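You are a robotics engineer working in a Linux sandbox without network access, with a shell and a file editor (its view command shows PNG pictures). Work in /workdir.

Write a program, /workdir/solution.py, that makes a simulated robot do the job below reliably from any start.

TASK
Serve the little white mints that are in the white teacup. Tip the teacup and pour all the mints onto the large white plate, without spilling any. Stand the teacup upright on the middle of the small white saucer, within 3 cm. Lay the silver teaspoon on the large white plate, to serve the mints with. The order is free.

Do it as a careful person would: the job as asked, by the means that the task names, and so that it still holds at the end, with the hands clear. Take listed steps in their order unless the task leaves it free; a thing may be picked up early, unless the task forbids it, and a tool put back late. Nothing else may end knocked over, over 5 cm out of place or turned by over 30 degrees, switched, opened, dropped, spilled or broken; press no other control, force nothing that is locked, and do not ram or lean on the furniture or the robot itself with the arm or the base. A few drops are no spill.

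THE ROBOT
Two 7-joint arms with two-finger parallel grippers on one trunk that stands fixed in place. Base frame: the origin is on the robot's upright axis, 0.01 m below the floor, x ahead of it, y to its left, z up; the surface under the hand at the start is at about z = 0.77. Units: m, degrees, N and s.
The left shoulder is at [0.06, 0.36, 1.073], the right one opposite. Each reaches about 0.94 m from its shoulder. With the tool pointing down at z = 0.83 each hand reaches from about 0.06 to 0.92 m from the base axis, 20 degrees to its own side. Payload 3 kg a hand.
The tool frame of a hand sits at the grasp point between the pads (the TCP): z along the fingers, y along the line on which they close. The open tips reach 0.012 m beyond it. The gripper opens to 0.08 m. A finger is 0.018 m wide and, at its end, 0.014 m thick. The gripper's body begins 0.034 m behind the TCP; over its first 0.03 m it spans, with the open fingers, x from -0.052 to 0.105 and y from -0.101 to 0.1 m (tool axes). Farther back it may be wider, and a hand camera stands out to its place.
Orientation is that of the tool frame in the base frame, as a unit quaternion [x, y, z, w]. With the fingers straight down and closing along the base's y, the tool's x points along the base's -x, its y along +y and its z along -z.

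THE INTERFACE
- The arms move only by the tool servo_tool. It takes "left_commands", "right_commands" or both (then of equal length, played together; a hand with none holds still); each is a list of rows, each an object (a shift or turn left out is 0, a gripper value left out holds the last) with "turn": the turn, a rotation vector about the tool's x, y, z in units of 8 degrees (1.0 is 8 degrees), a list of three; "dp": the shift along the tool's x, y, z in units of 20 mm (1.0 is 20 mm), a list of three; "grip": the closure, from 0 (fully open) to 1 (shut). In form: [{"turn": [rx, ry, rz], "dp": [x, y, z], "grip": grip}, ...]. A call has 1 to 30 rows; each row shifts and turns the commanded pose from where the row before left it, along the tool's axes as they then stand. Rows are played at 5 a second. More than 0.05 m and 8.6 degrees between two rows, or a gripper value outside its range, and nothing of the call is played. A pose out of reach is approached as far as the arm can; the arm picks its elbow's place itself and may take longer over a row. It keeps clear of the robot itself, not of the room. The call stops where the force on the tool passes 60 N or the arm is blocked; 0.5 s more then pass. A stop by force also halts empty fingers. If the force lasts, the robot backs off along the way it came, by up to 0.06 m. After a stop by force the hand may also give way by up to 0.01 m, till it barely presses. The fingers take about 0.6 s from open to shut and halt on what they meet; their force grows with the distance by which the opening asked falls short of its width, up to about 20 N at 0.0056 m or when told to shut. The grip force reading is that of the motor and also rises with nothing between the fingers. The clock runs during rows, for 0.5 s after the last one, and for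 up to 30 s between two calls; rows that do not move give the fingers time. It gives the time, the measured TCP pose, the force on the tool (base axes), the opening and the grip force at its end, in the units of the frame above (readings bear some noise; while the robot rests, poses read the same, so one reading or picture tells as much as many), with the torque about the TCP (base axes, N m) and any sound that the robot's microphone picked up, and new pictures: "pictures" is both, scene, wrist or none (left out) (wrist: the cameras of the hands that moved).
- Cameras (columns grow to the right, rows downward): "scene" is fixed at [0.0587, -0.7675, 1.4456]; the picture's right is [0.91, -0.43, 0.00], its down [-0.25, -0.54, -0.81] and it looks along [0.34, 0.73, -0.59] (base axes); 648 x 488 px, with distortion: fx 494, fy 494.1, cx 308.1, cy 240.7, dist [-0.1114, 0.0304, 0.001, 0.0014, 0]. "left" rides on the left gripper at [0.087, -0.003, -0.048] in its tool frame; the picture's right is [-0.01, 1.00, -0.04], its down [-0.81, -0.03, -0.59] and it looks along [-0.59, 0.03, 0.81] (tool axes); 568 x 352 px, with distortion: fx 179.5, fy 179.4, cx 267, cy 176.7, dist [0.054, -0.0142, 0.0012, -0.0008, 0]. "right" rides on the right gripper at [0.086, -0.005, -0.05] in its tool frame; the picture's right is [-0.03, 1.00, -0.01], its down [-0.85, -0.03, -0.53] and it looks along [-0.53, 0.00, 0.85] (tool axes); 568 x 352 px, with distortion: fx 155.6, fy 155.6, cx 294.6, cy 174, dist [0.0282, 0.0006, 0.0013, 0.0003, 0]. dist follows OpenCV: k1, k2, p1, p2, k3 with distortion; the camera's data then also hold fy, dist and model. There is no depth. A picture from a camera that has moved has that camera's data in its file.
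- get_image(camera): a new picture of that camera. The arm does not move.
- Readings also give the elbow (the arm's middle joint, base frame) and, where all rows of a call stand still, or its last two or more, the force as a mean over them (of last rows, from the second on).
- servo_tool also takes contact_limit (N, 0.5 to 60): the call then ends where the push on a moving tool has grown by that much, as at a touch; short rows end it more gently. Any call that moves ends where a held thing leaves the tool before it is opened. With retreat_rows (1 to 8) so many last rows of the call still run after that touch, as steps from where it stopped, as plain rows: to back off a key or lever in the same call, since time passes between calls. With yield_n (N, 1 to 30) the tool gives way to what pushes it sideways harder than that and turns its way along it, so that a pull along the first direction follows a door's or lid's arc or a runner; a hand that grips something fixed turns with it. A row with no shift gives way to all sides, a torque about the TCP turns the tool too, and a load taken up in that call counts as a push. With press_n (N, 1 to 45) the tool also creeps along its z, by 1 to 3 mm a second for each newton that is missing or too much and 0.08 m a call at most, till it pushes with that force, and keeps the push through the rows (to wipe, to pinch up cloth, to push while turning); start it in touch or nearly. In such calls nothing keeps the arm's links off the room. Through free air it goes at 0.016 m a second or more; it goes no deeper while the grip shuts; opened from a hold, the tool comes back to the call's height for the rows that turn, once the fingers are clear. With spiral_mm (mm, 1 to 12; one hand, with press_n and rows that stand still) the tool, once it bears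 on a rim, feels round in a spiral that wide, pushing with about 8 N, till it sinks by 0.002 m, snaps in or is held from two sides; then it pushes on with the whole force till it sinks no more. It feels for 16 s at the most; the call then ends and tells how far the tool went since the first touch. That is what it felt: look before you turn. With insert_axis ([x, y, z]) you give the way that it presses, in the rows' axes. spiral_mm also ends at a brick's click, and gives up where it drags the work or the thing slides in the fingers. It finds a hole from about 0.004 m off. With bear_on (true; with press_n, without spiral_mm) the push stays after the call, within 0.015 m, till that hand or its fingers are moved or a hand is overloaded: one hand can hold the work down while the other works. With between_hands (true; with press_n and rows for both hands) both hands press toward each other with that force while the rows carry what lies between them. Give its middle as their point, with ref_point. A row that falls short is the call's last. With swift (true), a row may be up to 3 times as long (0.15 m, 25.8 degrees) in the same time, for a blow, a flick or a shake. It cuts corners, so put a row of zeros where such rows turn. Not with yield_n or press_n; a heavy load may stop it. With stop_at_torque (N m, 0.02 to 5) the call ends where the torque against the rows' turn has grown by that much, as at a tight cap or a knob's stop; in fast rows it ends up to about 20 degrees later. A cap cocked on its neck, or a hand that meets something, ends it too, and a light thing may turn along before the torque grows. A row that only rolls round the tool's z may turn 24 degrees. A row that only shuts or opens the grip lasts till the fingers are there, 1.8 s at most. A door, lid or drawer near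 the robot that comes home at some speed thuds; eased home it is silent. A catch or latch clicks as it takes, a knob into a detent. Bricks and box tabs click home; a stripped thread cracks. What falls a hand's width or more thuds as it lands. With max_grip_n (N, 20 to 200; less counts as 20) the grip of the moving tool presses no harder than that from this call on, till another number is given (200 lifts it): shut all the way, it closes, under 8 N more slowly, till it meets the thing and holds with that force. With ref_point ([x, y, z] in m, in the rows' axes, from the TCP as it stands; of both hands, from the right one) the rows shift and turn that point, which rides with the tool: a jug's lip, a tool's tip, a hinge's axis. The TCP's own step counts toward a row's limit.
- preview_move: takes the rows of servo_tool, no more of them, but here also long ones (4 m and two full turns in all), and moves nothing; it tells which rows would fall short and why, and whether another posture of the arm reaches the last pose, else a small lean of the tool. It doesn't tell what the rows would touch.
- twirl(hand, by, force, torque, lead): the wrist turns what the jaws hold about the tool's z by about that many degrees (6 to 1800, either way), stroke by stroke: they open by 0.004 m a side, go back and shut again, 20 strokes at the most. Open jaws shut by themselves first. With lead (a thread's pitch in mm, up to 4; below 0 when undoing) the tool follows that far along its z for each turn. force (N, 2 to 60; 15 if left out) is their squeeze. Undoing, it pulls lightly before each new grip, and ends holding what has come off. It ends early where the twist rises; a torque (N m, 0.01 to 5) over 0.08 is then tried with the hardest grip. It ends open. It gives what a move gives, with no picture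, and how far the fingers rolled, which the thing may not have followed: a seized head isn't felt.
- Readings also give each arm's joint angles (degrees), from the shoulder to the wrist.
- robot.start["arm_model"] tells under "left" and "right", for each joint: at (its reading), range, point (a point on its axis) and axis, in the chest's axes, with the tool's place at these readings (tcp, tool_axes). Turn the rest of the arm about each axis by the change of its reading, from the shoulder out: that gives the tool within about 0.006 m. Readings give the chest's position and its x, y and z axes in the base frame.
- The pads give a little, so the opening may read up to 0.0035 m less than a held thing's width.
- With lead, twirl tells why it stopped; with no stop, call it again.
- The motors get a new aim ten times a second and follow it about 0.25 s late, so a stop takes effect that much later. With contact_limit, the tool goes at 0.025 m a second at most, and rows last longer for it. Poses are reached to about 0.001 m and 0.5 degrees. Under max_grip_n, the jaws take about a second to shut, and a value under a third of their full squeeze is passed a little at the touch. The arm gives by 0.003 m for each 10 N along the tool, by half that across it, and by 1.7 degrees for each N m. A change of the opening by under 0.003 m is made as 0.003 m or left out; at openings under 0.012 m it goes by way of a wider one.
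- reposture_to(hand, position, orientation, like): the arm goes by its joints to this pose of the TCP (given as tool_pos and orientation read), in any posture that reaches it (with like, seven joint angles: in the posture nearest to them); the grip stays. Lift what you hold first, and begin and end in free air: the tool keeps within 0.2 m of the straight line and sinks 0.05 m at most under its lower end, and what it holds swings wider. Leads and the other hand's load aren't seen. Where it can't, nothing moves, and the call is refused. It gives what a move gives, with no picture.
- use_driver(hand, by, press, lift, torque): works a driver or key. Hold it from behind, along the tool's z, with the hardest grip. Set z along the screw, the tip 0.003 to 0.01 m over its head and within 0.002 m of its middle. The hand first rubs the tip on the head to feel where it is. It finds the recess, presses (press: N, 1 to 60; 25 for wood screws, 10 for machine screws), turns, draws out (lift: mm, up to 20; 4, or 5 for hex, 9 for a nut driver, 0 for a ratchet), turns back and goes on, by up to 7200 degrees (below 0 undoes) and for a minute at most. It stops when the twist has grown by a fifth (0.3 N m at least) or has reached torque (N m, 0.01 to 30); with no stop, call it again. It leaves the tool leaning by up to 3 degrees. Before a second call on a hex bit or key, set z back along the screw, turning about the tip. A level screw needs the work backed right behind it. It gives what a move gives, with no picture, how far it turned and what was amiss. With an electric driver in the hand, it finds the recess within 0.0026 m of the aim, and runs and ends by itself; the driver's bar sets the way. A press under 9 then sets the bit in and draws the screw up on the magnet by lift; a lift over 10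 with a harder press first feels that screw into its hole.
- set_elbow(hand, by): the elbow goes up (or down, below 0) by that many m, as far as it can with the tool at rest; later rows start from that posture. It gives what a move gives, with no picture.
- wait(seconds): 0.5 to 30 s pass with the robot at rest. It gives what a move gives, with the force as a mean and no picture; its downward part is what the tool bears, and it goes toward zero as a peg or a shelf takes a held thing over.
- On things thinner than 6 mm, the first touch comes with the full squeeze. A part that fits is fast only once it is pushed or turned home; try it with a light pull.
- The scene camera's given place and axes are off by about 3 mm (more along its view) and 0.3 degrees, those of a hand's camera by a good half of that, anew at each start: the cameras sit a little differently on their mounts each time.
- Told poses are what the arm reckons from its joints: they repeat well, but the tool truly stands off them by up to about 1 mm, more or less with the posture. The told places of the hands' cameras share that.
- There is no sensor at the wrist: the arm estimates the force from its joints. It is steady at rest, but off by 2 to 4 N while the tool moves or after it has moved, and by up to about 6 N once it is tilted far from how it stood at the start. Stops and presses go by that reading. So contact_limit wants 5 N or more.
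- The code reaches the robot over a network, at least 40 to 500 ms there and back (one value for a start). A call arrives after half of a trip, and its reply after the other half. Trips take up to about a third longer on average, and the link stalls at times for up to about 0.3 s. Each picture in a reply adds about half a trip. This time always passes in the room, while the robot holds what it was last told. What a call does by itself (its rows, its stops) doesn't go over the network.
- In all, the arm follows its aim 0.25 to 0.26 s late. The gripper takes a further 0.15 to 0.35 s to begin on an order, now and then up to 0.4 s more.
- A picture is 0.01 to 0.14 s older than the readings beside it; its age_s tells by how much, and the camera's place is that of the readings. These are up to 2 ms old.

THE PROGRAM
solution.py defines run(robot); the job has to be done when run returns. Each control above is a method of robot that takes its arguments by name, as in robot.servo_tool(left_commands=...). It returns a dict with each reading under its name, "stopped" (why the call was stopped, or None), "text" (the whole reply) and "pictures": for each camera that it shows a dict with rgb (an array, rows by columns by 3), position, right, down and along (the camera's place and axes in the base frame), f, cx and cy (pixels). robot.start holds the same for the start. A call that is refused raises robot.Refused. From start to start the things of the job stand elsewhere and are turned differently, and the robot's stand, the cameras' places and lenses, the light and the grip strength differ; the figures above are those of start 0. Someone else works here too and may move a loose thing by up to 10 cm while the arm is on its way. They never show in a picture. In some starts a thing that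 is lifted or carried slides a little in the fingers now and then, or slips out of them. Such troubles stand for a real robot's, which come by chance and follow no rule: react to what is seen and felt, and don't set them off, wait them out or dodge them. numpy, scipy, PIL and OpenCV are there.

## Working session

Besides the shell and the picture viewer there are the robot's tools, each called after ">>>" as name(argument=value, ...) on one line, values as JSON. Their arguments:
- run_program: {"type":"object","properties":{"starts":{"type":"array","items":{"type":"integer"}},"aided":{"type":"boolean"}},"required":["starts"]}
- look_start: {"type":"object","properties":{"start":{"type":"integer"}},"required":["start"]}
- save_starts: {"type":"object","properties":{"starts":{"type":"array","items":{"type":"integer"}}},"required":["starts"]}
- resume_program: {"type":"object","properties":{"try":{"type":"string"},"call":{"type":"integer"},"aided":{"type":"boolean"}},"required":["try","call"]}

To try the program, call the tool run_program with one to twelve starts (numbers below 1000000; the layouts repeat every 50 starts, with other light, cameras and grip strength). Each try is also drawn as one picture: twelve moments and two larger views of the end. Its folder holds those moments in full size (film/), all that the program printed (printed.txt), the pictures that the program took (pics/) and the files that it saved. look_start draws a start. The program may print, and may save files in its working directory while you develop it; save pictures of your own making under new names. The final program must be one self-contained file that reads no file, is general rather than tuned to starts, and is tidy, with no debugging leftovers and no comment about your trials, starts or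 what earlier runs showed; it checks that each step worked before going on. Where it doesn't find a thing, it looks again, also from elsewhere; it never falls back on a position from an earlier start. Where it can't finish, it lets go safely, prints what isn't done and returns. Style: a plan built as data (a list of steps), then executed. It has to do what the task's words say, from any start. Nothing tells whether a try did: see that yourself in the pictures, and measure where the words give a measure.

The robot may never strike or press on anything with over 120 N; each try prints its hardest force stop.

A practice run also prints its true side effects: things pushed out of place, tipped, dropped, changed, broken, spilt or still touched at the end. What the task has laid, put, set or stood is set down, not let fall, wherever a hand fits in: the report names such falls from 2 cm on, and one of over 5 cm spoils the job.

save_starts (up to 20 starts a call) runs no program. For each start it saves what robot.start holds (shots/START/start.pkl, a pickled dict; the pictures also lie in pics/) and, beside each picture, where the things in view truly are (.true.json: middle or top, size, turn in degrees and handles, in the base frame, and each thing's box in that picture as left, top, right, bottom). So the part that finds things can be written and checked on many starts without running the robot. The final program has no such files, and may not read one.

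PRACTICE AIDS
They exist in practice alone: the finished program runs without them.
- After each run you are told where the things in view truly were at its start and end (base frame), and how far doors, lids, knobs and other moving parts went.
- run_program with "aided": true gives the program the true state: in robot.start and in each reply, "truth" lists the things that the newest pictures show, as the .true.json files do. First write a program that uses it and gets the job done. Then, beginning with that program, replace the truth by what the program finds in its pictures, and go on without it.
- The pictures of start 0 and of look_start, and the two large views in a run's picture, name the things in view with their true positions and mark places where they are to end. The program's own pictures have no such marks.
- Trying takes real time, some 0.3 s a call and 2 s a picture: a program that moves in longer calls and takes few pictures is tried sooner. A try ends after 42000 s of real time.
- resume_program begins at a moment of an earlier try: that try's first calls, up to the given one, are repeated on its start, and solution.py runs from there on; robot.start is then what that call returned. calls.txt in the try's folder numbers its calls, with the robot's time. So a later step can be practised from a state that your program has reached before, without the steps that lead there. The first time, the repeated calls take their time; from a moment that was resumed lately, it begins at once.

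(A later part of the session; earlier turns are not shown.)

View /workdir/tmp/a.jpg

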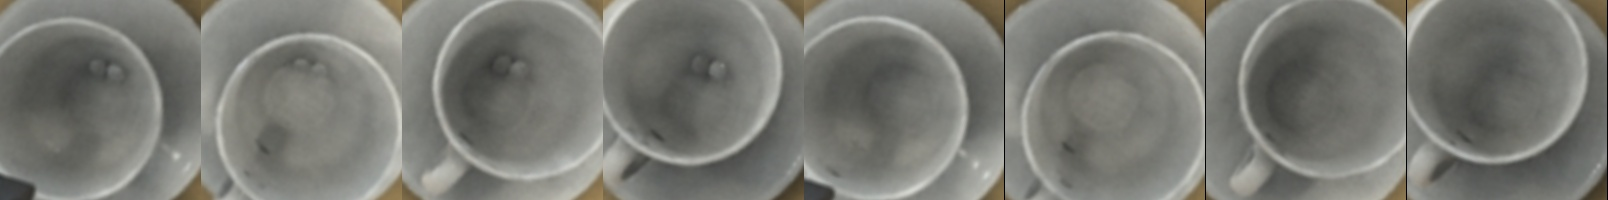

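```bash
cd /workdir && cat build.sh && wc -l src/*.py && cat src/p1*.py src/p2*.py
```

```text
#!/bin/sh
# usage: ./build.sh [tail.py]
cd /workdir; cat src/p*.py > dev/sol.py; cat src/p*.py $1 > solution.py
  104 src/p1_geometry.py
  127 src/p2_arm.py
  149 src/p3_vision.py
  195 src/p4_things.py
   79 src/p5_rig.py
  125 src/p6_room.py
  177 src/p7_choices.py
  323 src/p8_job.py
 1279 total
"""Serve the mints: pour them from the teacup onto the plate, stand the cup on the
saucer and lay the teaspoon on the plate.

Poses are 4 x 4 matrices in the base frame; lengths are in m and angles in degrees.
"""
import functools
import itertools
from collections import namedtuple

import cv2
import numpy as np
from numpy.linalg import inv, norm
from scipy import ndimage, optimize
from scipy.spatial.transform import Rotation


# ---------------------------------------------------------------- geometry

def unit(v):
    return v / np.maximum(norm(v, axis=-1, keepdims=True), 1e-9)


def dot(a, b):
    return (a * b).sum(-1)


def wrap(angle):
    return (angle + 180) % 360 - 180


def heading(angle):
    """Level unit vector(s) at this bearing."""
    a = np.radians(angle)
    return np.stack([np.cos(a), np.sin(a), np.zeros_like(a)], -1)


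def bearing(v):
    return np.degrees(np.arctan2(v[..., 1], v[..., 0]))


def gap(a, b):
    """Distance between places as seen from above."""
    return norm(np.asarray(a)[..., :2] - np.asarray(b)[..., :2], axis=-1)


def shift(x=0.0, y=0.0, z=0.0):
    pose = np.eye(4)
    pose[:3, 3] = x, y, z
    return pose


def turn(axis, angle):
    i, j = {"x": (1, 2), "y": (2, 0), "z": (0, 1)}[axis]
    c, s, _ = heading(angle)
    pose = np.eye(4)
    pose[[i, i, j, j], [i, j, i, j]] = c, -s, s, c
    return pose


def pose_of(place, rotation):
    pose = shift(*place)
    pose[:3, :3] = rotation.as_matrix()
    return pose


def at_height(poses, z):
    poses = np.array(poses)
    poses[..., 2, 3] = z
    return poses


def raised(poses, *rises):
    """Each pose at several heights above itself."""
    return np.stack([shift(z=rise) @ poses for rise in rises], -3)


def carried(poses, points):
    """Where points that ride with a pose (or with each of many poses) lie."""
    return points @ np.swapaxes(poses[..., :3, :3], -1, -2) + poses[..., None, :3, 3]


def angle_between(a, b):
    return np.degrees(Rotation.from_matrix(a[:3, :3].T @ b[:3, :3]).magnitude())


def box(xs, ys, zs, spacing=1.0):
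    """Points on the faces of a box."""
    ticks = [np.linspace(a, b, int(np.ceil(abs(b - a) / spacing)) + 1) for a, b in (xs, ys, zs)]
    points = np.stack(np.meshgrid(*ticks, indexing="ij"), -1)
    outer = np.ones(points.shape[:3], bool)
    outer[1:-1, 1:-1, 1:-1] = False
    return points[outer]


def in_parts(items, size):
    return [items[first:first + size] for first in range(0, len(items), size)]


def lathe(profile, count=24):
    """Points on circles about z, one circle for each (radius, z)."""
    around = heading(np.arange(count) * 360 / count)
    return np.vstack([around * radius + [0, 0, z] for radius, z in profile])


# ---------------------------------------------------------------- the arm and its hand

HANDS = ("left", "right")
DOWN = turn("y", 180)
UPPER_ARM, FOREARM, ELBOW_OFFSET, WRIST_OFFSET, TOOL_LENGTH = 0.316, 0.384, 0.0825, 0.088, 0.207
FULL_OPENING, FINGERTIP, FOREARM_RADIUS = 0.08, 0.012, 0.06

HAND_BODY = np.vstack([
    box((-0.019, 0.019), (-0.102, 0.102), (-0.06, -0.034), 0.013),
    box((-0.027, 0.027), (-0.102, 0.102), (-0.11, -0.075), 0.03),
    box((-0.054, -0.03), (-0.018, 0.018), (-0.08, -0.041), 0.02),      # block on the back
    box((-0.03, 0.03), (0.05, 0.095), (-0.15, -0.11), 0.03),           # tab on the wrist
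    lathe([(0.045, -z) for z in np.arange(0.105, 0.3, 0.032)], 12),    # wrist
])
PALM = box((-0.022, 0.022), (-0.105, 0.105), (-0.05, -0.032))
CAMERA_BODY = box((-0.016, 0.016), (-0.014, 0.014), (-0.028, 0.0), 0.016)


def finger_blocks(opening):
    """Corners of the pad and of the shank of both fingers."""
    y = opening / 2
    pad = box((-0.01, 0.01), (y, y + 0.014), (-0.007, FINGERTIP))
    shank = np.vstack([box((-0.011, 0.011), (y + 0.002, y + 0.015), (-0.004, -0.004)),
                       box((-0.013, 0.013), (y + 0.005, y + 0.029), (-0.035, -0.035))])
    return [block * [1, side, 1] for side in (1, -1) for block in (pad, shank)]


class Arm:
    """The kinematics of one arm with its elbow on top, and the shape of its hand."""

    def __init__(self, name, start, tool, picture):
        model = start["arm_model"][name]
        self.name = name
        self.inward = -1 if name == "left" else 1
        self.shoulder = np.add(start["chest position"], model["point"][0])
        self.other_shoulder = self.shoulder * [1, -1, 1]
        self.limits = np.array(model["range"], float)
        camera = shift(*picture["position"])
        camera[:3, :3] = Rotation.from_matrix(
            np.transpose([picture["right"], picture["down"], picture["along"]])).as_matrix()
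        self.camera = inv(tool) @ camera
        self.body = np.vstack([HAND_BODY, carried(self.camera, CAMERA_BODY)])

    def bearing_to(self, place):
        return bearing(np.asarray(place)[..., :2] - self.shoulder[:2])

    def posture(self, poses):
        """Joint angles for tool poses, and the wrist's place as seen from the shoulder."""
        along = poses[..., :3, 2]
        flange = poses[..., :3, 3] - TOOL_LENGTH * along - self.shoulder
        upper, fore = np.hypot(UPPER_ARM, ELBOW_OFFSET), np.hypot(FOREARM, ELBOW_OFFSET)
        wrist = flange - WRIST_OFFSET * heading(bearing(flange))
        for _ in range(16):
            span = norm(wrist, axis=-1)
            rise = np.arcsin(wrist[..., 2] / span)
            at_wrist = np.arccos(np.clip((span**2 + fore**2 - upper**2) / (2 * span * fore), -1, 1))
            pitch = rise - at_wrist - np.arctan2(ELBOW_OFFSET, FOREARM)
            forearm = heading(bearing(wrist)) * np.cos(pitch)[..., None]
            forearm[..., 2] = np.sin(pitch)
            offset = unit(forearm - along * dot(forearm, along)[..., None])
            wrist = (wrist + flange - WRIST_OFFSET * offset) / 2
        at_shoulder = np.arccos(np.clip((span**2 + upper**2 - fore**2) / (2 * span * upper), -1, 1))
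        lift = rise + at_shoulder + np.arctan2(ELBOW_OFFSET, UPPER_ARM)
        elbow_axis, wrist_axis = heading(bearing(wrist) + 90), unit(np.cross(forearm, along))

        def twist(a, b, axis):
            return self.inward * np.degrees(np.arctan2(dot(np.cross(a, b), axis), dot(a, b)))

        middle = self.limits[6].mean()
        joints = [self.inward * bearing(wrist), 90 - np.degrees(lift), np.zeros_like(span),
                  np.degrees(lift - pitch), twist(elbow_axis, wrist_axis, forearm),
                  np.degrees(np.arccos(np.clip(dot(forearm, along), -1, 1))),
                  wrap(twist(wrist_axis, poses[..., :3, 1], along) - middle) + middle]
        return np.stack(joints, -1), wrist

    def ease(self, poses):
        """About how many degrees each pose keeps from a joint's stop, a straight wrist, a folded
        or stretched elbow and the other arm's shoulder; below 0 it is out of the arm's range."""
        joints, wrist = self.posture(poses)
        stops = 1.5 * (np.minimum(joints - self.limits[:, 0], self.limits[:, 1] - joints).min(-1) - 4)
        stretch = (0.708 - norm(wrist, axis=-1)) * 500
        apart = (gap(poses[..., :3, 3] - 0.28 * poses[..., :3, 2], self.other_shoulder) - 0.2) * 300
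        return np.min([stops, stretch, apart, 159 - joints[..., 3], joints[..., 5] - 10], 0)

    def forearm(self, poses):
        """The middles of balls that cover the wrist and the forearm."""
        joints, wrist = self.posture(poses)
        pitch = np.radians(90 - joints[..., 1] - joints[..., 3])[..., None]
        along = heading(bearing(wrist)) * np.cos(pitch) + [0, 0, 1] * np.sin(pitch)
        return np.stack([self.shoulder + wrist - back * along + aside * heading(bearing(wrist) + 90)
                         for back in (0, 0.07, 0.14) for aside in (-0.05, 0, 0.05)], -2)

    def unwind(self, pose):
        """A pose as place, yaw and lean, with the yaw counted as the last joint has to turn."""
        along = pose[:3, 2]
        lean = unit(np.cross([0, 0, -1], along)) * np.arccos(np.clip(-along[2], -1, 1))
        yaw = bearing(Rotation.from_rotvec(-lean).apply(pose[:3, 1])) - 90
        joints, _ = self.posture(pose)
        by_joints = self.inward * (joints[0] - joints[6])
        yaw = by_joints + wrap(yaw - by_joints)
        return np.r_[pose[:3, 3], yaw, np.degrees(lean @ turn("z", yaw)[:3, :3])]

    def route(self, stations, step=0.035, swing=7.5):
        """Poses in small steps from the first station through all the others."""
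        marks = [self.unwind(pose) for pose in stations]
        poses = []
        for a, b in zip(marks, marks[1:]):
            count = max(norm((b - a)[:3]) / step, norm((b - a)[3:]) / swing, 1)
            for mark in np.linspace(a, b, int(np.ceil(count)) + 1)[1:]:
                lean = pose_of((0, 0, 0), Rotation.from_rotvec(mark[4:], degrees=True))
                poses.append(shift(*mark[:3]) @ turn("z", mark[3]) @ lean @ DOWN)
        return np.array(poses)

    def looking_from(self, eye):
        """The tool pose that has the camera look down from this place, or from the nearest
        one in reach. Far out, the hand is turned round so that the camera leads."""
        wanted = max(gap(eye, self.shoulder), 0.3)
        yaw, tilts = (90, (-10, -20, -30, 0)) if wanted > 0.6 else (-90, (5, 12, 20, 28))
        for distance in np.arange(wanted, 0.29, -0.01):
            for tilt in tilts:
                pose = (shift(*self.shoulder[:2], eye[2]) @ turn("z", self.bearing_to(eye)) @ shift(distance)
                        @ turn("y", -tilt) @ turn("z", yaw) @ DOWN @ inv(self.camera))
                if self.ease(pose) > 12:
                    return pose
        return pose
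```

```bash
cd /workdir && cat src/p3*.py src/p4*.py
```

```text
# ---------------------------------------------------------------- pictures

def blur(image, sigma):
    return cv2.GaussianBlur(image, (0, 0), sigma)


def doubled(angle):
    """A direction (in radians) as a vector that is the same for both of its senses."""
    return np.stack([np.cos(2 * angle), np.sin(2 * angle)], -1).astype(np.float32)


class Grid:
    """A level raster; rows run along x and columns along y."""

    def __init__(self, low, high, step=0.002):
        self.low, self.step = np.array(low[:2], float), step
        self.shape = tuple(int(n) for n in np.ceil((np.array(high[:2]) - self.low) / step))
        self.places = self.low + np.moveaxis(np.indices(self.shape), 0, -1) * step

    @classmethod
    def around(cls, place, reach, step=0.002):
        return cls(np.array(place[:2]) - reach, np.array(place[:2]) + reach, step)

    def peaks(self, score, apart, least):
        """The places and scores of the local bests, the best one first."""
        tops = (score == ndimage.maximum_filter(score, int(2 * apart / self.step))) & (score > least)
        return [(self.places[tops][i], score[tops][i]) for i in np.argsort(-score[tops])]


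class View:
    """A picture freed of its distortion, with its edges; `hidden` lists solids to mask out."""

    def __init__(self, picture, hidden=(), zoom=1.5):
        self.eye = np.array(picture["position"], float)
        self.axes = np.array([picture["right"], picture["down"], picture["along"]], float)
        lens = np.array([[picture["f"], 0, picture["cx"]],
                         [0, picture.get("fy", picture["f"]), picture["cy"]], [0, 0, 1]])
        self.lens = np.diag([zoom, zoom, 1]) @ lens
        rows, columns = picture["rgb"].shape[:2]
        u, v = cv2.initUndistortRectifyMap(lens, np.array(picture.get("dist", [0] * 5), float), None, self.lens,
                                           (int(columns * zoom), int(rows * zoom)), cv2.CV_32FC1)
        self.rgb = cv2.remap(blur(np.float32(picture["rgb"]), 0.45 / zoom), u, v, cv2.INTER_CUBIC,
                             borderMode=cv2.BORDER_REPLICATE).clip(0, 255)
        self.valid = ((u > 1) & (v > 1) & (u < columns - 2) & (v < rows - 2)).astype(np.uint8)
        for points in hidden:
            cv2.fillConvexPoly(self.valid, cv2.convexHull(self.project(points).astype(np.int32)), 0)
        self.edges, self.level_edges = self.find_edges()

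    def find_edges(self):
        """Thin edges of brightness or colour: with their directions in the picture, and with
        those they would have as level lines. A third layer says how much each pixel counts."""
        light = np.log(self.rgb + np.float32(20))
        grey = light.mean(2)
        layers = np.dstack([blur(grey, 1.0), 1.4 * blur(light[..., 0] - light[..., 2], 1.6),
                            2 * blur(light[..., 1] - grey, 1.6)])
        du, dv = cv2.Sobel(layers, cv2.CV_32F, 1, 0) / 8, cv2.Sobel(layers, cv2.CV_32F, 0, 1) / 8
        a, b = (du * du - dv * dv).sum(2), (2 * du * dv).sum(2)
        slope, angle = np.sqrt(np.hypot(a, b)), np.arctan2(b, a) / 2
        du, dv = np.cos(angle), np.sin(angle)
        v, u = np.indices(grey.shape, np.float32)
        beside = np.maximum(*(cv2.remap(slope, u + k * du, v + k * dv, cv2.INTER_LINEAR) for k in (-1, 1)))
        grain = max(3.5 * np.median(slope), 0.008)
        strength = ((slope >= beside) * self.valid * slope**2 / (slope**2 + grain**2))[..., None]
        x, y = (u - self.lens[0, 2]) / self.lens[0, 0], (v - self.lens[1, 2]) / self.lens[1, 1]
        across = np.radians(bearing(np.dstack([du, dv, -du * x - dv * y]) @ self.axes))
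        weight = self.valid * self.steepness(np.dstack([x, y, np.ones_like(x)]) @ self.axes)
        level = 2.8 * blur(strength * doubled(across), 1.2) * weight[..., None]
        return (np.dstack([2.8 * blur(strength * doubled(angle), 1.2), self.valid]).astype(np.float32),
                np.dstack([level, weight]).astype(np.float32))

    @staticmethod
    def steepness(rays):
        """Rays from above count in full, grazing ones hardly."""
        return np.clip((-unit(rays)[..., 2] - 0.5) / 0.35, 0.02, 1)

    def project(self, points):
        seen = (points - self.eye) @ (self.lens @ self.axes).T
        return np.where(seen[..., 2:] > 0.005, seen[..., :2] / np.maximum(seen[..., 2:], 0.005), -99)

    def sample(self, image, points):
        pixels = self.project(points).astype(np.float32).reshape(-1, points.shape[-2], 2)
        return cv2.remap(image, pixels, None, cv2.INTER_LINEAR).reshape(*points.shape[:-1], -1)

    def onto(self, image, grid, z):
        """The image as it would lie on a level plane."""
        corner = np.r_[grid.low, z] - self.eye
        mapping = self.lens @ self.axes @ np.c_[[0, grid.step, 0], [grid.step, 0, 0], corner]
        return cv2.warpPerspective(image, mapping, grid.shape[::-1],
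                                   flags=cv2.INTER_LINEAR | cv2.WARP_INVERSE_MAP)


def level_edges(views, grid, z, doubt=1.0):
    """The edges on which the views agree for a level plane. `doubt` damps what few views see."""
    total = sum(view.onto(view.level_edges, grid, z) for view in views)
    return total[..., :2] / (total[..., 2:] + doubt)


def ring(radius, z=0.0, count=72):
    """An outline is a pair: points, and points a little further along it."""
    angles = np.arange(count) * 360 / count
    return np.array([radius * heading(angles + ahead) + [0, 0, z] for ahead in (0, 0.5)])


def line(a, b, count):
    points = np.linspace(a, b, count)
    return np.array([points, points + 0.01 * np.subtract(b, a)])


def correlate(edges, grid, outline):
    """How well a level outline matches the edges, for each place of its origin."""
    half = int(np.abs(outline[0, :, :2]).max() / grid.step) + 4
    kernel = np.zeros((2 * half + 1, 2 * half + 1, 2), np.float32)
    cells = np.round(outline[0, :, :2] / grid.step).astype(int) + half
    np.add.at(kernel, tuple(cells.T), -doubled(np.radians(bearing(outline[1] - outline[0]))) / len(cells))
    kernel = blur(kernel, 0.6)
    return sum(cv2.filter2D(edges[..., k], -1, kernel[..., k], borderType=cv2.BORDER_CONSTANT) for k in (0, 1))


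def silhouette(view, points, count=60):
    """The outline that a convex solid shows to a view."""
    pixels = view.project(points).astype(np.float32)
    corners = cv2.convexHull(pixels, returnPoints=False)[:, 0]
    corners = np.r_[corners, corners[0]]
    lengths = np.r_[0, np.cumsum(norm(np.diff(pixels[corners], axis=0), axis=1))]
    marks = (np.arange(count) + [[0], [0.1]]) * lengths[-1] / count
    return np.stack([np.interp(marks, lengths, values) for values in points[corners].T], -1)


def support(views, outline, from_above=True):
    """How well the views' edges bear out an outline in space: about 0 if not, up to 1."""
    agreed = counted = 0
    for view in views:
        pixels = view.project(outline)
        found = view.sample(view.edges, outline[0])
        weight = view.steepness(outline[0] - view.eye) if from_above else 1
        agreed -= dot(weight, dot(found[..., :2], doubled(np.radians(bearing(pixels[1] - pixels[0])))))
        counted += dot(weight, found[..., 2])
    return agreed / np.maximum(counted, outline.shape[-2] / 2)


def refine(score, guess, steps):
    """The values near a guess with the best score, and that score."""
    guess, steps = np.array(guess, float), np.array(steps)
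    best = optimize.minimize(
        lambda k: -score(*(guess + k * steps)), np.zeros(len(steps)), method="Nelder-Mead",
        options={"initial_simplex": np.eye(len(steps) + 1)[:, 1:], "xatol": 0.05, "fatol": 1e-3})
    return guess + best.x * steps, -best.fun


# ---------------------------------------------------------------- the things on the table

TABLE = Grid((0.16, -0.74), (1.08, 0.62))
TABLE_HEIGHTS = np.arange(0.735, 0.795, 0.003)

# Round things: the circles (radius, height) by which each is known, and its solid shape.
ROUND_THINGS = {
    "plate": ([(0.1, 0.019)], [(0.1, 0.02)]),
    "saucer": ([(0.0745, 0.019)], [(0.075, 0.02)]),
    "cup": ([(0.0415, 0.062), (0.0415, 0.062), (0.0415, 0.033)], [(0.043, 0.062)]),
    "mug": ([(0.037, 0.093), (0.037, 0.093), (0.037, 0.002)], [(0.04, 0.096)]),
    "tumbler": ([(0.0385, 0.09), (0.0385, 0.09), (0.0355, 0.002)], [(0.04, 0.094)]),
    "timer": ([(0.028, 0.006), (0.0175, 0.021), (0.0265, 0.116)], [(0.029, 0.13)]),
    "sugar bowl": ([(0.046, 0.03), (0.0385, 0.066), (0.0085, 0.087)],
                   [(0.045, 0.052), (0.04, 0.07), (0.028, 0.08), (0.01, 0.095)]),
    "teapot": ([(0.0715, 0.052), (0.061, 0.099), (0.043, 0.114)],
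               [(0.071, 0.085), (0.06, 0.11), (0.044, 0.13), (0.012, 0.15)]),
}
SIZES = (0.95, 0.975, 1.0, 1.025, 1.05)
DISHES = ("plate", "saucer")
CUP_PROFILE = [(0.0205, 0.0), (0.029, 0.012), (0.036, 0.022), (0.0402, 0.034), (0.043, 0.062)]
CUP_RADIUS, CUP_HEIGHT = CUP_PROFILE[-1]
CUP_BODY = lathe(CUP_PROFILE)
CUP_HANDLE = np.array([(0.047, 0, 0.054), (0.056, 0, 0.054), (0.065, 0, 0.045), (0.065, 0, 0.032),
                       (0.053, 0, 0.023)])
PLATE_FLOOR, DISH_RIM = 0.007, 0.02
LEVELS = (0, PLATE_FLOOR)    # a thing stands on the table or in a dish
LEEWAY = 0.011    # a thing that seems this far off may not have moved at all

# The spoon lies along x with its bowl ahead. Stem: (x, half width, height).
SPOON_STEM = np.array([(-0.069, 0.0035, 0.003), (-0.04, 0.004, 0.005), (0.018, 0.0022, 0.013)])
SPOON_BOWL = ring(1.0, count=40) * [0.023, 0.0145, 0] + [0.046, 0, 0.012]
SPOON_SIDES = np.hstack([line(a * [1, side, 1], b * [1, side, 1], int((b - a)[0] / 0.003))
                         for a, b in zip(SPOON_STEM, SPOON_STEM[1:]) for side in (1, -1)])
SPOON_OUTLINE = np.hstack([SPOON_SIDES, SPOON_BOWL])


class Scan:
    """What a set of views shows on one part of the table."""

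    def __init__(self, views, grid, table, doubt=1.0):
        self.views, self.grid, self.table, self.doubt = views, grid, table, doubt
        self.layers = {}

    def edges(self, height):
        if height not in self.layers:
            self.layers[height] = level_edges(self.views, self.grid, self.table + height, self.doubt)
        return self.layers[height]

    def match(self, kind, size=1.0):
        return np.mean([correlate(self.edges(z), self.grid, ring(radius * size, count=200))
                        for radius, z in ROUND_THINGS[kind][0]], 0)

    def round_things(self):
        """(kind, place, size, score) of the round things, the clearest first."""
        guesses = []
        for kind, size in itertools.product(ROUND_THINGS, SIZES):
            score = self.match(kind, size) * (1 - 3 * abs(size - 1))
            least = 0.1 if kind == "teapot" else 0.14
            guesses += [(kind, place, size, value) for place, value in self.grid.peaks(score, 0.03, least)]
        found = []
        for kind, place, size, score in sorted(guesses, key=lambda guess: -guess[3]):
            if all(gap(place, other[1]) > 0.85 * (radius_of(kind) + radius_of(other[0]))
                   or "cup" in (kind, other[0]) and {kind, other[0]} & {"plate", "saucer"} for other in found):
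                found.append((kind, place, size, score))
        return found

    def spoon(self):
        """The pose of the likeliest spoon, and its score."""
        edges = self.edges(0.008)
        busy = blur(norm(edges, axis=-1), 2)
        beyond = np.hstack([line((-0.11, side, 0), (-0.08, side, 0), 12) for side in (0.0035, -0.0035)])
        yaws, scores = np.arange(0, 360, 4), []
        for yaw in yaws:
            stem, bowl, tail = (np.maximum(correlate(edges, self.grid, carried(turn("z", yaw), outline)), 0)
                                for outline in (SPOON_SIDES, SPOON_BOWL, beyond))
            flanks = sum(np.roll(busy, -np.round(point[:2] / self.grid.step).astype(int), (0, 1))
                         for point in carried(turn("z", yaw), box((-0.05, -0.01), (-0.017, 0.017), (0, 0))))
            scores.append(np.sqrt(stem * bowl) - tail / 4 - flanks / 8)
        yaw, row, column = np.unravel_index(np.argmax(scores), np.shape(scores))
        return shift(*self.grid.places[row, column], self.table) @ turn("z", yaws[yaw]), np.max(scores)

    def heights(self):
        """The top of whatever stands on each place, where at least three of the views put
        one of their edges there."""
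        levels = np.arange(0, 0.16, 0.004)
        volume = np.array([blur(level_edges(self.views, self.grid, self.table + z, 2.0), 0.7) for z in levels])
        votes = np.zeros(volume.shape[:3], np.uint8)
        for view in self.views:
            v, u = np.nonzero(norm(view.level_edges[..., :2], axis=-1) > 0.3)
            rays = np.c_[u, v, np.ones(len(u))] @ inv(view.lens @ view.axes).T
            places = view.eye[:2] + (rays[:, :2] / rays[:, 2:])[:, None] * (self.table + levels - view.eye[2])[:, None]
            cells = np.round((places - self.grid.low) / self.grid.step).astype(int)
            inside = ((cells >= 0) & (cells < self.grid.shape)).all((1, 2))
            cells, own = cells[inside], unit(view.level_edges[v[inside], u[inside], :2])
            score = dot(volume[np.arange(len(levels)), cells[..., 0], cells[..., 1]], own[:, None])
            best = score.argmax(1)
            rival = np.where(abs(np.arange(len(levels)) - best[:, None]) > 3, score, 0).max(1)
            sure = np.nonzero(score.max(1) > np.maximum(0.16, 1.25 * rival))[0]
            hits = np.zeros_like(votes)
            hits[(best[sure], *cells[sure, best[sure]].T)] = 1
            votes += ndimage.maximum_filter(hits, (2, 2, 2))
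        return ((votes >= 3) * levels[:, None, None].astype(np.float32)).max(0)


def radius_of(kind):
    return ROUND_THINGS[kind][1][0][0]


def fit_rim(views, kind, place, table, size=1.0):
    """The middle of a round thing's foot, its size against the catalogue's, and the score."""
    radius, height = ROUND_THINGS[kind][0][0]
    widths = (-0.0014, 0.0014) if kind == "cup" else (0,)

    def score(x, y, z, r):
        return support(views, np.hstack([ring(r + width, height, 48) for width in widths]) + [x, y, z])

    (x, y, z, r), value = refine(score, (*place[:2], table, radius * size), (0.0015, 0.0015, 0.002, 0.001))
    return np.array([x, y, z]), r / radius, value


def fit_spoon(views, pose):
    """The spoon's pose, refined, and the score."""
    def placed(x, y, yaw):
        return pose @ shift(x, y) @ turn("z", yaw)

    best, score = refine(lambda *values: support(views, carried(placed(*values), SPOON_OUTLINE)),
                         (0, 0, 0), (0.002, 0.0015, 2))
    return placed(*best), score


def handle_bearing(views, foot):
    """Which way the cup's handle points."""
    sides = np.hstack([line(a + [0, side, 0], b + [0, side, 0], 5)
                       for a, b in zip(CUP_HANDLE, CUP_HANDLE[1:]) for side in (0.005, -0.005)])
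    bearings = np.arange(-180, 180, 2)
    scores = [support(views, carried(shift(*foot) @ turn("z", b), sides)) for b in bearings]
    return bearings[np.argmax(scores)]


def find(kind, scans):
    """The pose of one of the job's things in the scan that shows it best, or None if none does."""
    if kind == "spoon":
        pose, score = max((scan.spoon() for scan in scans), key=lambda found: found[1])
        return fit_spoon(scans[0].views, pose)[0] if score > 0.19 else None
    scores = np.array([np.max([scan.match(kind, size) for size in SIZES], 0) for scan in scans])
    if scores.max() < 0.22:
        return None
    level, *cell = np.unravel_index(scores.argmax(), scores.shape)
    scan = scans[level]
    foot = fit_rim(scan.views, kind, scan.grid.places[tuple(cell)], scan.table)[0]
    return shift(*foot) @ turn("z", handle_bearing(scan.views, foot) if kind == "cup" else 0)


def offset_seen(view, kind, pose):
    """How far from its pose a close view shows a thing, or None if it doesn't show it."""
    if kind == "cup":
        outline = silhouette(view, carried(pose, CUP_BODY))
    else:
        outline = carried(pose, SPOON_OUTLINE if kind == "spoon" else ring(*ROUND_THINGS[kind][0][0]))
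    steps = np.arange(-0.111, 0.112, 0.003) if kind in DISHES else np.arange(-0.04, 0.041, 0.002)
    offsets = np.array(list(itertools.product(steps, steps, (-0.0045, -0.0015, 0.0015, 0.0045))))
    scores = support([view], outline[:, None] + offsets[:, None], from_above=False)
    scores[gap(offsets, (0, 0)) > LEEWAY] *= 0.85
    return offsets[scores.argmax()] if scores.max() > 0.28 else None


def cup_offset(view, tool, seat):
    """How far from its seat the holding hand's view shows the cup, along the tool's axes."""
    def misfit(offset):
        outline = silhouette(view, carried(tool @ shift(*offset) @ seat, CUP_BODY))
        return -support([view], outline, from_above=False) * (1 - 8 * norm(offset))

    fits = [optimize.differential_evolution(misfit, [(-far, far), (-0.007, 0.007), (-far, far)],
                                            maxiter=40, seed=0, polish=False) for far in (0.007, 0.018, 0.03)]
    return min(fits, key=lambda fit: fit.fun).x


def find_mints(views, middle, radius):
    """The places of the small bright spots that the views show within a circle."""
    grid, spots, width = Grid.around(middle, radius + 0.012, 0.001), [], 2.6
    for view in views:
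        light = np.log(view.onto(view.rgb, grid, middle[2]).mean(2) + 20)
        xx, xy, yy = (ndimage.gaussian_filter(light - light.mean(), width, order) * width**2
                      for order in ((2, 0), (1, 1), (0, 2)))
        spots.append(-(xx + yy) / 2 - np.hypot((xx - yy) / 2, xy))
    peaks = grid.peaks(np.median(spots, 0) * (gap(grid.places, middle) < radius), 0.004, 0.018)
    return np.reshape([place for place, _ in peaks], (-1, 2))


def table_height(views):
    """The height at which the rims of the two dishes come out sharpest."""
    return max(TABLE_HEIGHTS, key=lambda z: sum(map(np.max, map(Scan(views, TABLE, z).match, DISHES))))
```

```bash
cd /workdir && cat src/p5*.py src/p6*.py
```

```text
# ---------------------------------------------------------------- the robot

class Trouble(Exception):
    """A step did not work out."""


class Rig:
    """Moves the hands through absolute poses and takes pictures."""

    def __init__(self, robot):
        self.robot = robot
        self.readings = robot.start
        self.arms = {name: Arm(name, robot.start, self.pose(name), robot.start["pictures"][name])
                     for name in HANDS}

    def pose(self, hand):
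        return pose_of(self.readings[hand + "_tool_pos"],
                       Rotation.from_quat(self.readings[hand + "_orientation"]))

    def opening(self, hand):
        return self.readings[hand + "_opening"]

    def is_at(self, hand, pose):
        now = self.pose(hand)
        return norm(now[:3, 3] - pose[:3, 3]) < 0.008 and angle_between(now, pose) < 3

    def rows(self, hand, poses):
        rows, before = [], self.pose(hand)
        for pose in poses:
            step = inv(before) @ pose
            rows.append({"dp": (step[:3, 3] / 0.02).tolist(),
                         "turn": (Rotation.from_matrix(step[:3, :3]).as_rotvec(degrees=True) / 8).tolist()})
            before = pose
        return rows

    def play(self, rows_by_hand, **options):
        """Plays rows for one or both hands; tells why they were stopped, if they were."""
        count = max(map(len, rows_by_hand.values()))
        for first in range(0, count, 30):
            commands = {hand + "_commands": (rows + [{}] * (count - len(rows)))[first:first + 30]
                        for hand, rows in rows_by_hand.items()}
            self.readings = self.robot.servo_tool(**commands, **options)
            if self.readings["stopped"]:
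                break
        return self.readings["stopped"]

    def follow(self, hand, poses, **options):
        """Takes the tool through closely spaced poses and checks that it got there."""
        for part in in_parts(poses, 30):
            reason = self.play({hand: self.rows(hand, part)}, **options)
            if reason or not self.is_at(hand, part[-1]):
                raise Trouble(reason or f"the {hand} hand fell short of its aim")

    def move(self, hand, *stations, step=0.03, swing=6.5, **options):
        self.follow(hand, self.arms[hand].route([self.pose(hand), *stations], step, swing), **options)

    def lift(self, hand, by, step=0.01):
        self.move(hand, shift(z=by) @ self.pose(hand), step=step)

    def touch_down(self, hand, pose, slack):
        """Lowers the tool until it bears on something, within `slack` of the pose's height."""
        for _ in range(3):
            way = self.arms[hand].route([self.pose(hand), shift(z=-slack) @ pose], step=0.0015)
            if not self.play({hand: self.rows(hand, way)}, contact_limit=6):
                raise Trouble("nothing was felt under the hand")
            if self.pose(hand)[2, 3] < pose[2, 3] + slack:
                return
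        raise Trouble("something is in the way under the hand")

    def grip(self, hand, opening):
        self.play({hand: [{"grip": 1 - opening / FULL_OPENING}, {}, {}]})

    def view(self, hand, load=None, **options):
        """A new view from a hand's camera, without the hand itself and the points of its load."""
        solids = [PALM, *finger_blocks(self.opening(hand)), *([] if load is None else [load])]
        picture = self.robot.get_image(camera=hand)["pictures"][hand]
        return View(picture, [carried(self.pose(hand), points) for points in solids], **options)


# ---------------------------------------------------------------- free space

# The things of the job as upright cylinders (radius, height), and the two that are carried as points.
BULK = {"plate": (0.102, 0.026), "saucer": (0.077, 0.026), "cup": (0.07, 0.063), "spoon": (0.072, 0.015)}
SHAPES = {
    "cup": np.vstack([CUP_BODY, CUP_HANDLE + [0.005, 0, 0]]),
    "spoon": np.vstack([SPOON_SIDES[0, ::3], SPOON_BOWL[0, ::3], [(0.046, 0, 0)]]),
}
CARRY_HEIGHT = 0.026
BLOCKED = 100.0    # the cost of a pose that can't be taken


def obstacle_heights(scan, round_things, places):
    """The height of what has to stay where it is, for each place of the scan."""
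    heights, cells = scan.heights(), scan.grid.places
    heights[heights < 0.014] = 0
    for kind, place, size, _ in round_things:
        if kind not in BULK:
            heights[gap(cells, place) < radius_of(kind) * size + 0.01] = 0
    for kind in (*DISHES, "cup"):
        heights[gap(cells, places[kind][:3, 3]) < BULK[kind][0] + 0.015] = 0
    for point in carried(places["spoon"], SHAPES["spoon"]):
        heights[(gap(cells, point) < 0.015) & (heights < 0.04)] = 0
    patches, _ = ndimage.label(ndimage.binary_dilation(heights > 0, iterations=3))
    heights[np.bincount(patches.ravel(), (heights > 0).ravel())[patches] < 20] = 0
    for kind, place, size, _ in round_things:
        for radius, top in ROUND_THINGS[kind][1] if kind not in BULK else ():
            heights = np.maximum(heights, top * (gap(cells, place) < radius * size))
    return heights


class Room:
    """Knows where things are, and which poses and paths are in easy reach and clear of them."""

    CELL = np.array([2 * TABLE.step, 2 * TABLE.step, 0.005])

    def __init__(self, table, places, heights):
        self.table, self.places = table, {}
        for kind, pose in places.items():
            self.put(kind, pose)
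        self.mints = {kind: np.zeros((0, 2)) for kind in ("cup", "plate")}
        self.origin = np.r_[TABLE.low, table]
        free = np.arange(0.002, 0.25, self.CELL[2]) > heights[::2, ::2, None]
        self.distance = ndimage.distance_transform_edt(free, self.CELL).astype(np.float32) - 0.001

    def put(self, kind, pose):
        """Notes where a thing stands, level on the table or in a dish."""
        in_dish = kind not in DISHES and any(gap(pose[:3, 3], self.places[dish][:3, 3]) < BULK[dish][0]
                                             for dish in DISHES)
        self.places[kind] = shift(*pose[:2, 3], self.table + LEVELS[in_dish]) @ turn("z", bearing(pose[:3, 0]))

    def clearance(self, points, ignore):
        cells = np.clip(np.rint((points - self.origin) / self.CELL), 0, np.array(self.distance.shape) - 1)
        clear = self.distance[tuple(np.moveaxis(cells.astype(int), -1, 0))]
        for kind in self.places.keys() - set(ignore):
            foot, (radius, height) = self.places[kind][:3, 3], BULK[kind]
            clear = np.minimum(clear, np.maximum(gap(points, foot) - radius, points[..., 2] - foot[2] - height))
        return clear.min(-1)

    def comfort(self, arm, poses, opening=0.0, load=None, ignore=(), slack=0):
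        """How safely the hand, with the points of its load, can take each pose: 1 with room
        to spare, and below 0 not at all."""
        points = np.vstack([arm.body, *finger_blocks(opening), *([] if load is None else [load])])
        flat = np.reshape(poses, (-1, 4, 4))
        comfort = np.minimum((arm.ease(flat) + slack) / 12, 1)
        reached = np.nonzero(comfort > 0)[0]
        for some in np.array_split(reached, len(reached) // 500 + 1):
            placed = carried(flat[some], points)
            clear = np.minimum(self.clearance(placed, ignore),
                               self.clearance(arm.forearm(flat[some]), ignore) - FOREARM_RADIUS)
            above = placed[:, :len(arm.body), 2].min(1) - self.table
            comfort[some] = np.min([comfort[some], (clear - 0.003) / 0.018, (above - 0.005) / 0.004], 0)
        return comfort.reshape(np.shape(poses)[:-2])

    def path(self, arm, start, goal, opening, load=None, ignore=()):
        """Closely spaced poses of a clear way. An empty hand keeps high; a load is carried
        low over the table, and not nearer to its edge than the things stand."""
        if load is None:
            cruise, front = max(start[2, 3], goal[2, 3], self.table + 0.16), -np.inf
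        else:
            cruise = goal[2, 3] - carried(goal, load)[:, 2].min() + self.table + CARRY_HEIGHT
            front = min(place[0, 3] for place in self.places.values())
        slack = max(5, 2 - arm.ease(start))
        direct, middle = arm.route([start, start, goal]), (start[:3, 3] + goal[:3, 3]) / 2
        detours = [np.zeros(3)] + [far * heading(b) for far in (0.1, 0.2) for b in range(0, 360, 45)]
        least, best = BLOCKED / 2, None
        for detour, share in itertools.product(detours, (0.5, 0, 1)):
            extra = norm(detour) + abs(share - 0.5) / 10
            if extra + 0.05 > least:
                break
            via = direct[round(share * (len(direct) - 1))].copy()
            via[:3, 3] = middle + detour
            route = arm.route([start, start, via, goal], 0.02, 5)
            cost, way = over_the_top(route, cruise,
                                     lambda poses: self.comfort(arm, poses, opening, load, ignore, slack))
            cost += extra + np.maximum(front - route[:, 0, 3], 0).sum()
            if cost < least:
                least, best = cost, way
        if best is None:
            raise Trouble(f"the {arm.name} hand has no clear way")
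        return best


def over_the_top(route, cruise, comfort_of):
    """The cost and the poses of the best way along a route, with steps up and down where they pay."""
    first, last = route[[0, -1], 2, 3]
    levels = np.union1d(np.arange(min(first, last, cruise), max(first, last, cruise + 0.17), 0.013),
                        (first, last, cruise))
    poses = np.stack([at_height(route, z) for z in levels], 1)
    comfort = comfort_of(poses)
    comfort[0, levels >= first] -= min(comfort[0, levels == first].item() - 0.1, 0)
    costs = np.where(comfort > 0, 0.03 / np.maximum(comfort, 0.03) - 0.03, BLOCKED) + 0.2 * abs(levels - cruise)
    total, came_from = np.where(levels == first, 0, np.inf), []
    for cost in costs:
        climb = np.cumsum(cost + 1e-4) - cost / 2
        totals = (total + cost)[:, None] + abs(climb - climb[:, None])
        total = totals.min(0)
        came_from.append(totals.argmin(0))
    level, way = np.searchsorted(levels, last), []
    for column, before in zip(poses[::-1], came_from[::-1]):
        way.extend(column[np.linspace(level, before[level], abs(level - before[level]) + 1, dtype=int)])
        level = before[level]
    return total[levels == last].item(), np.array(way[-2::-1])
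```

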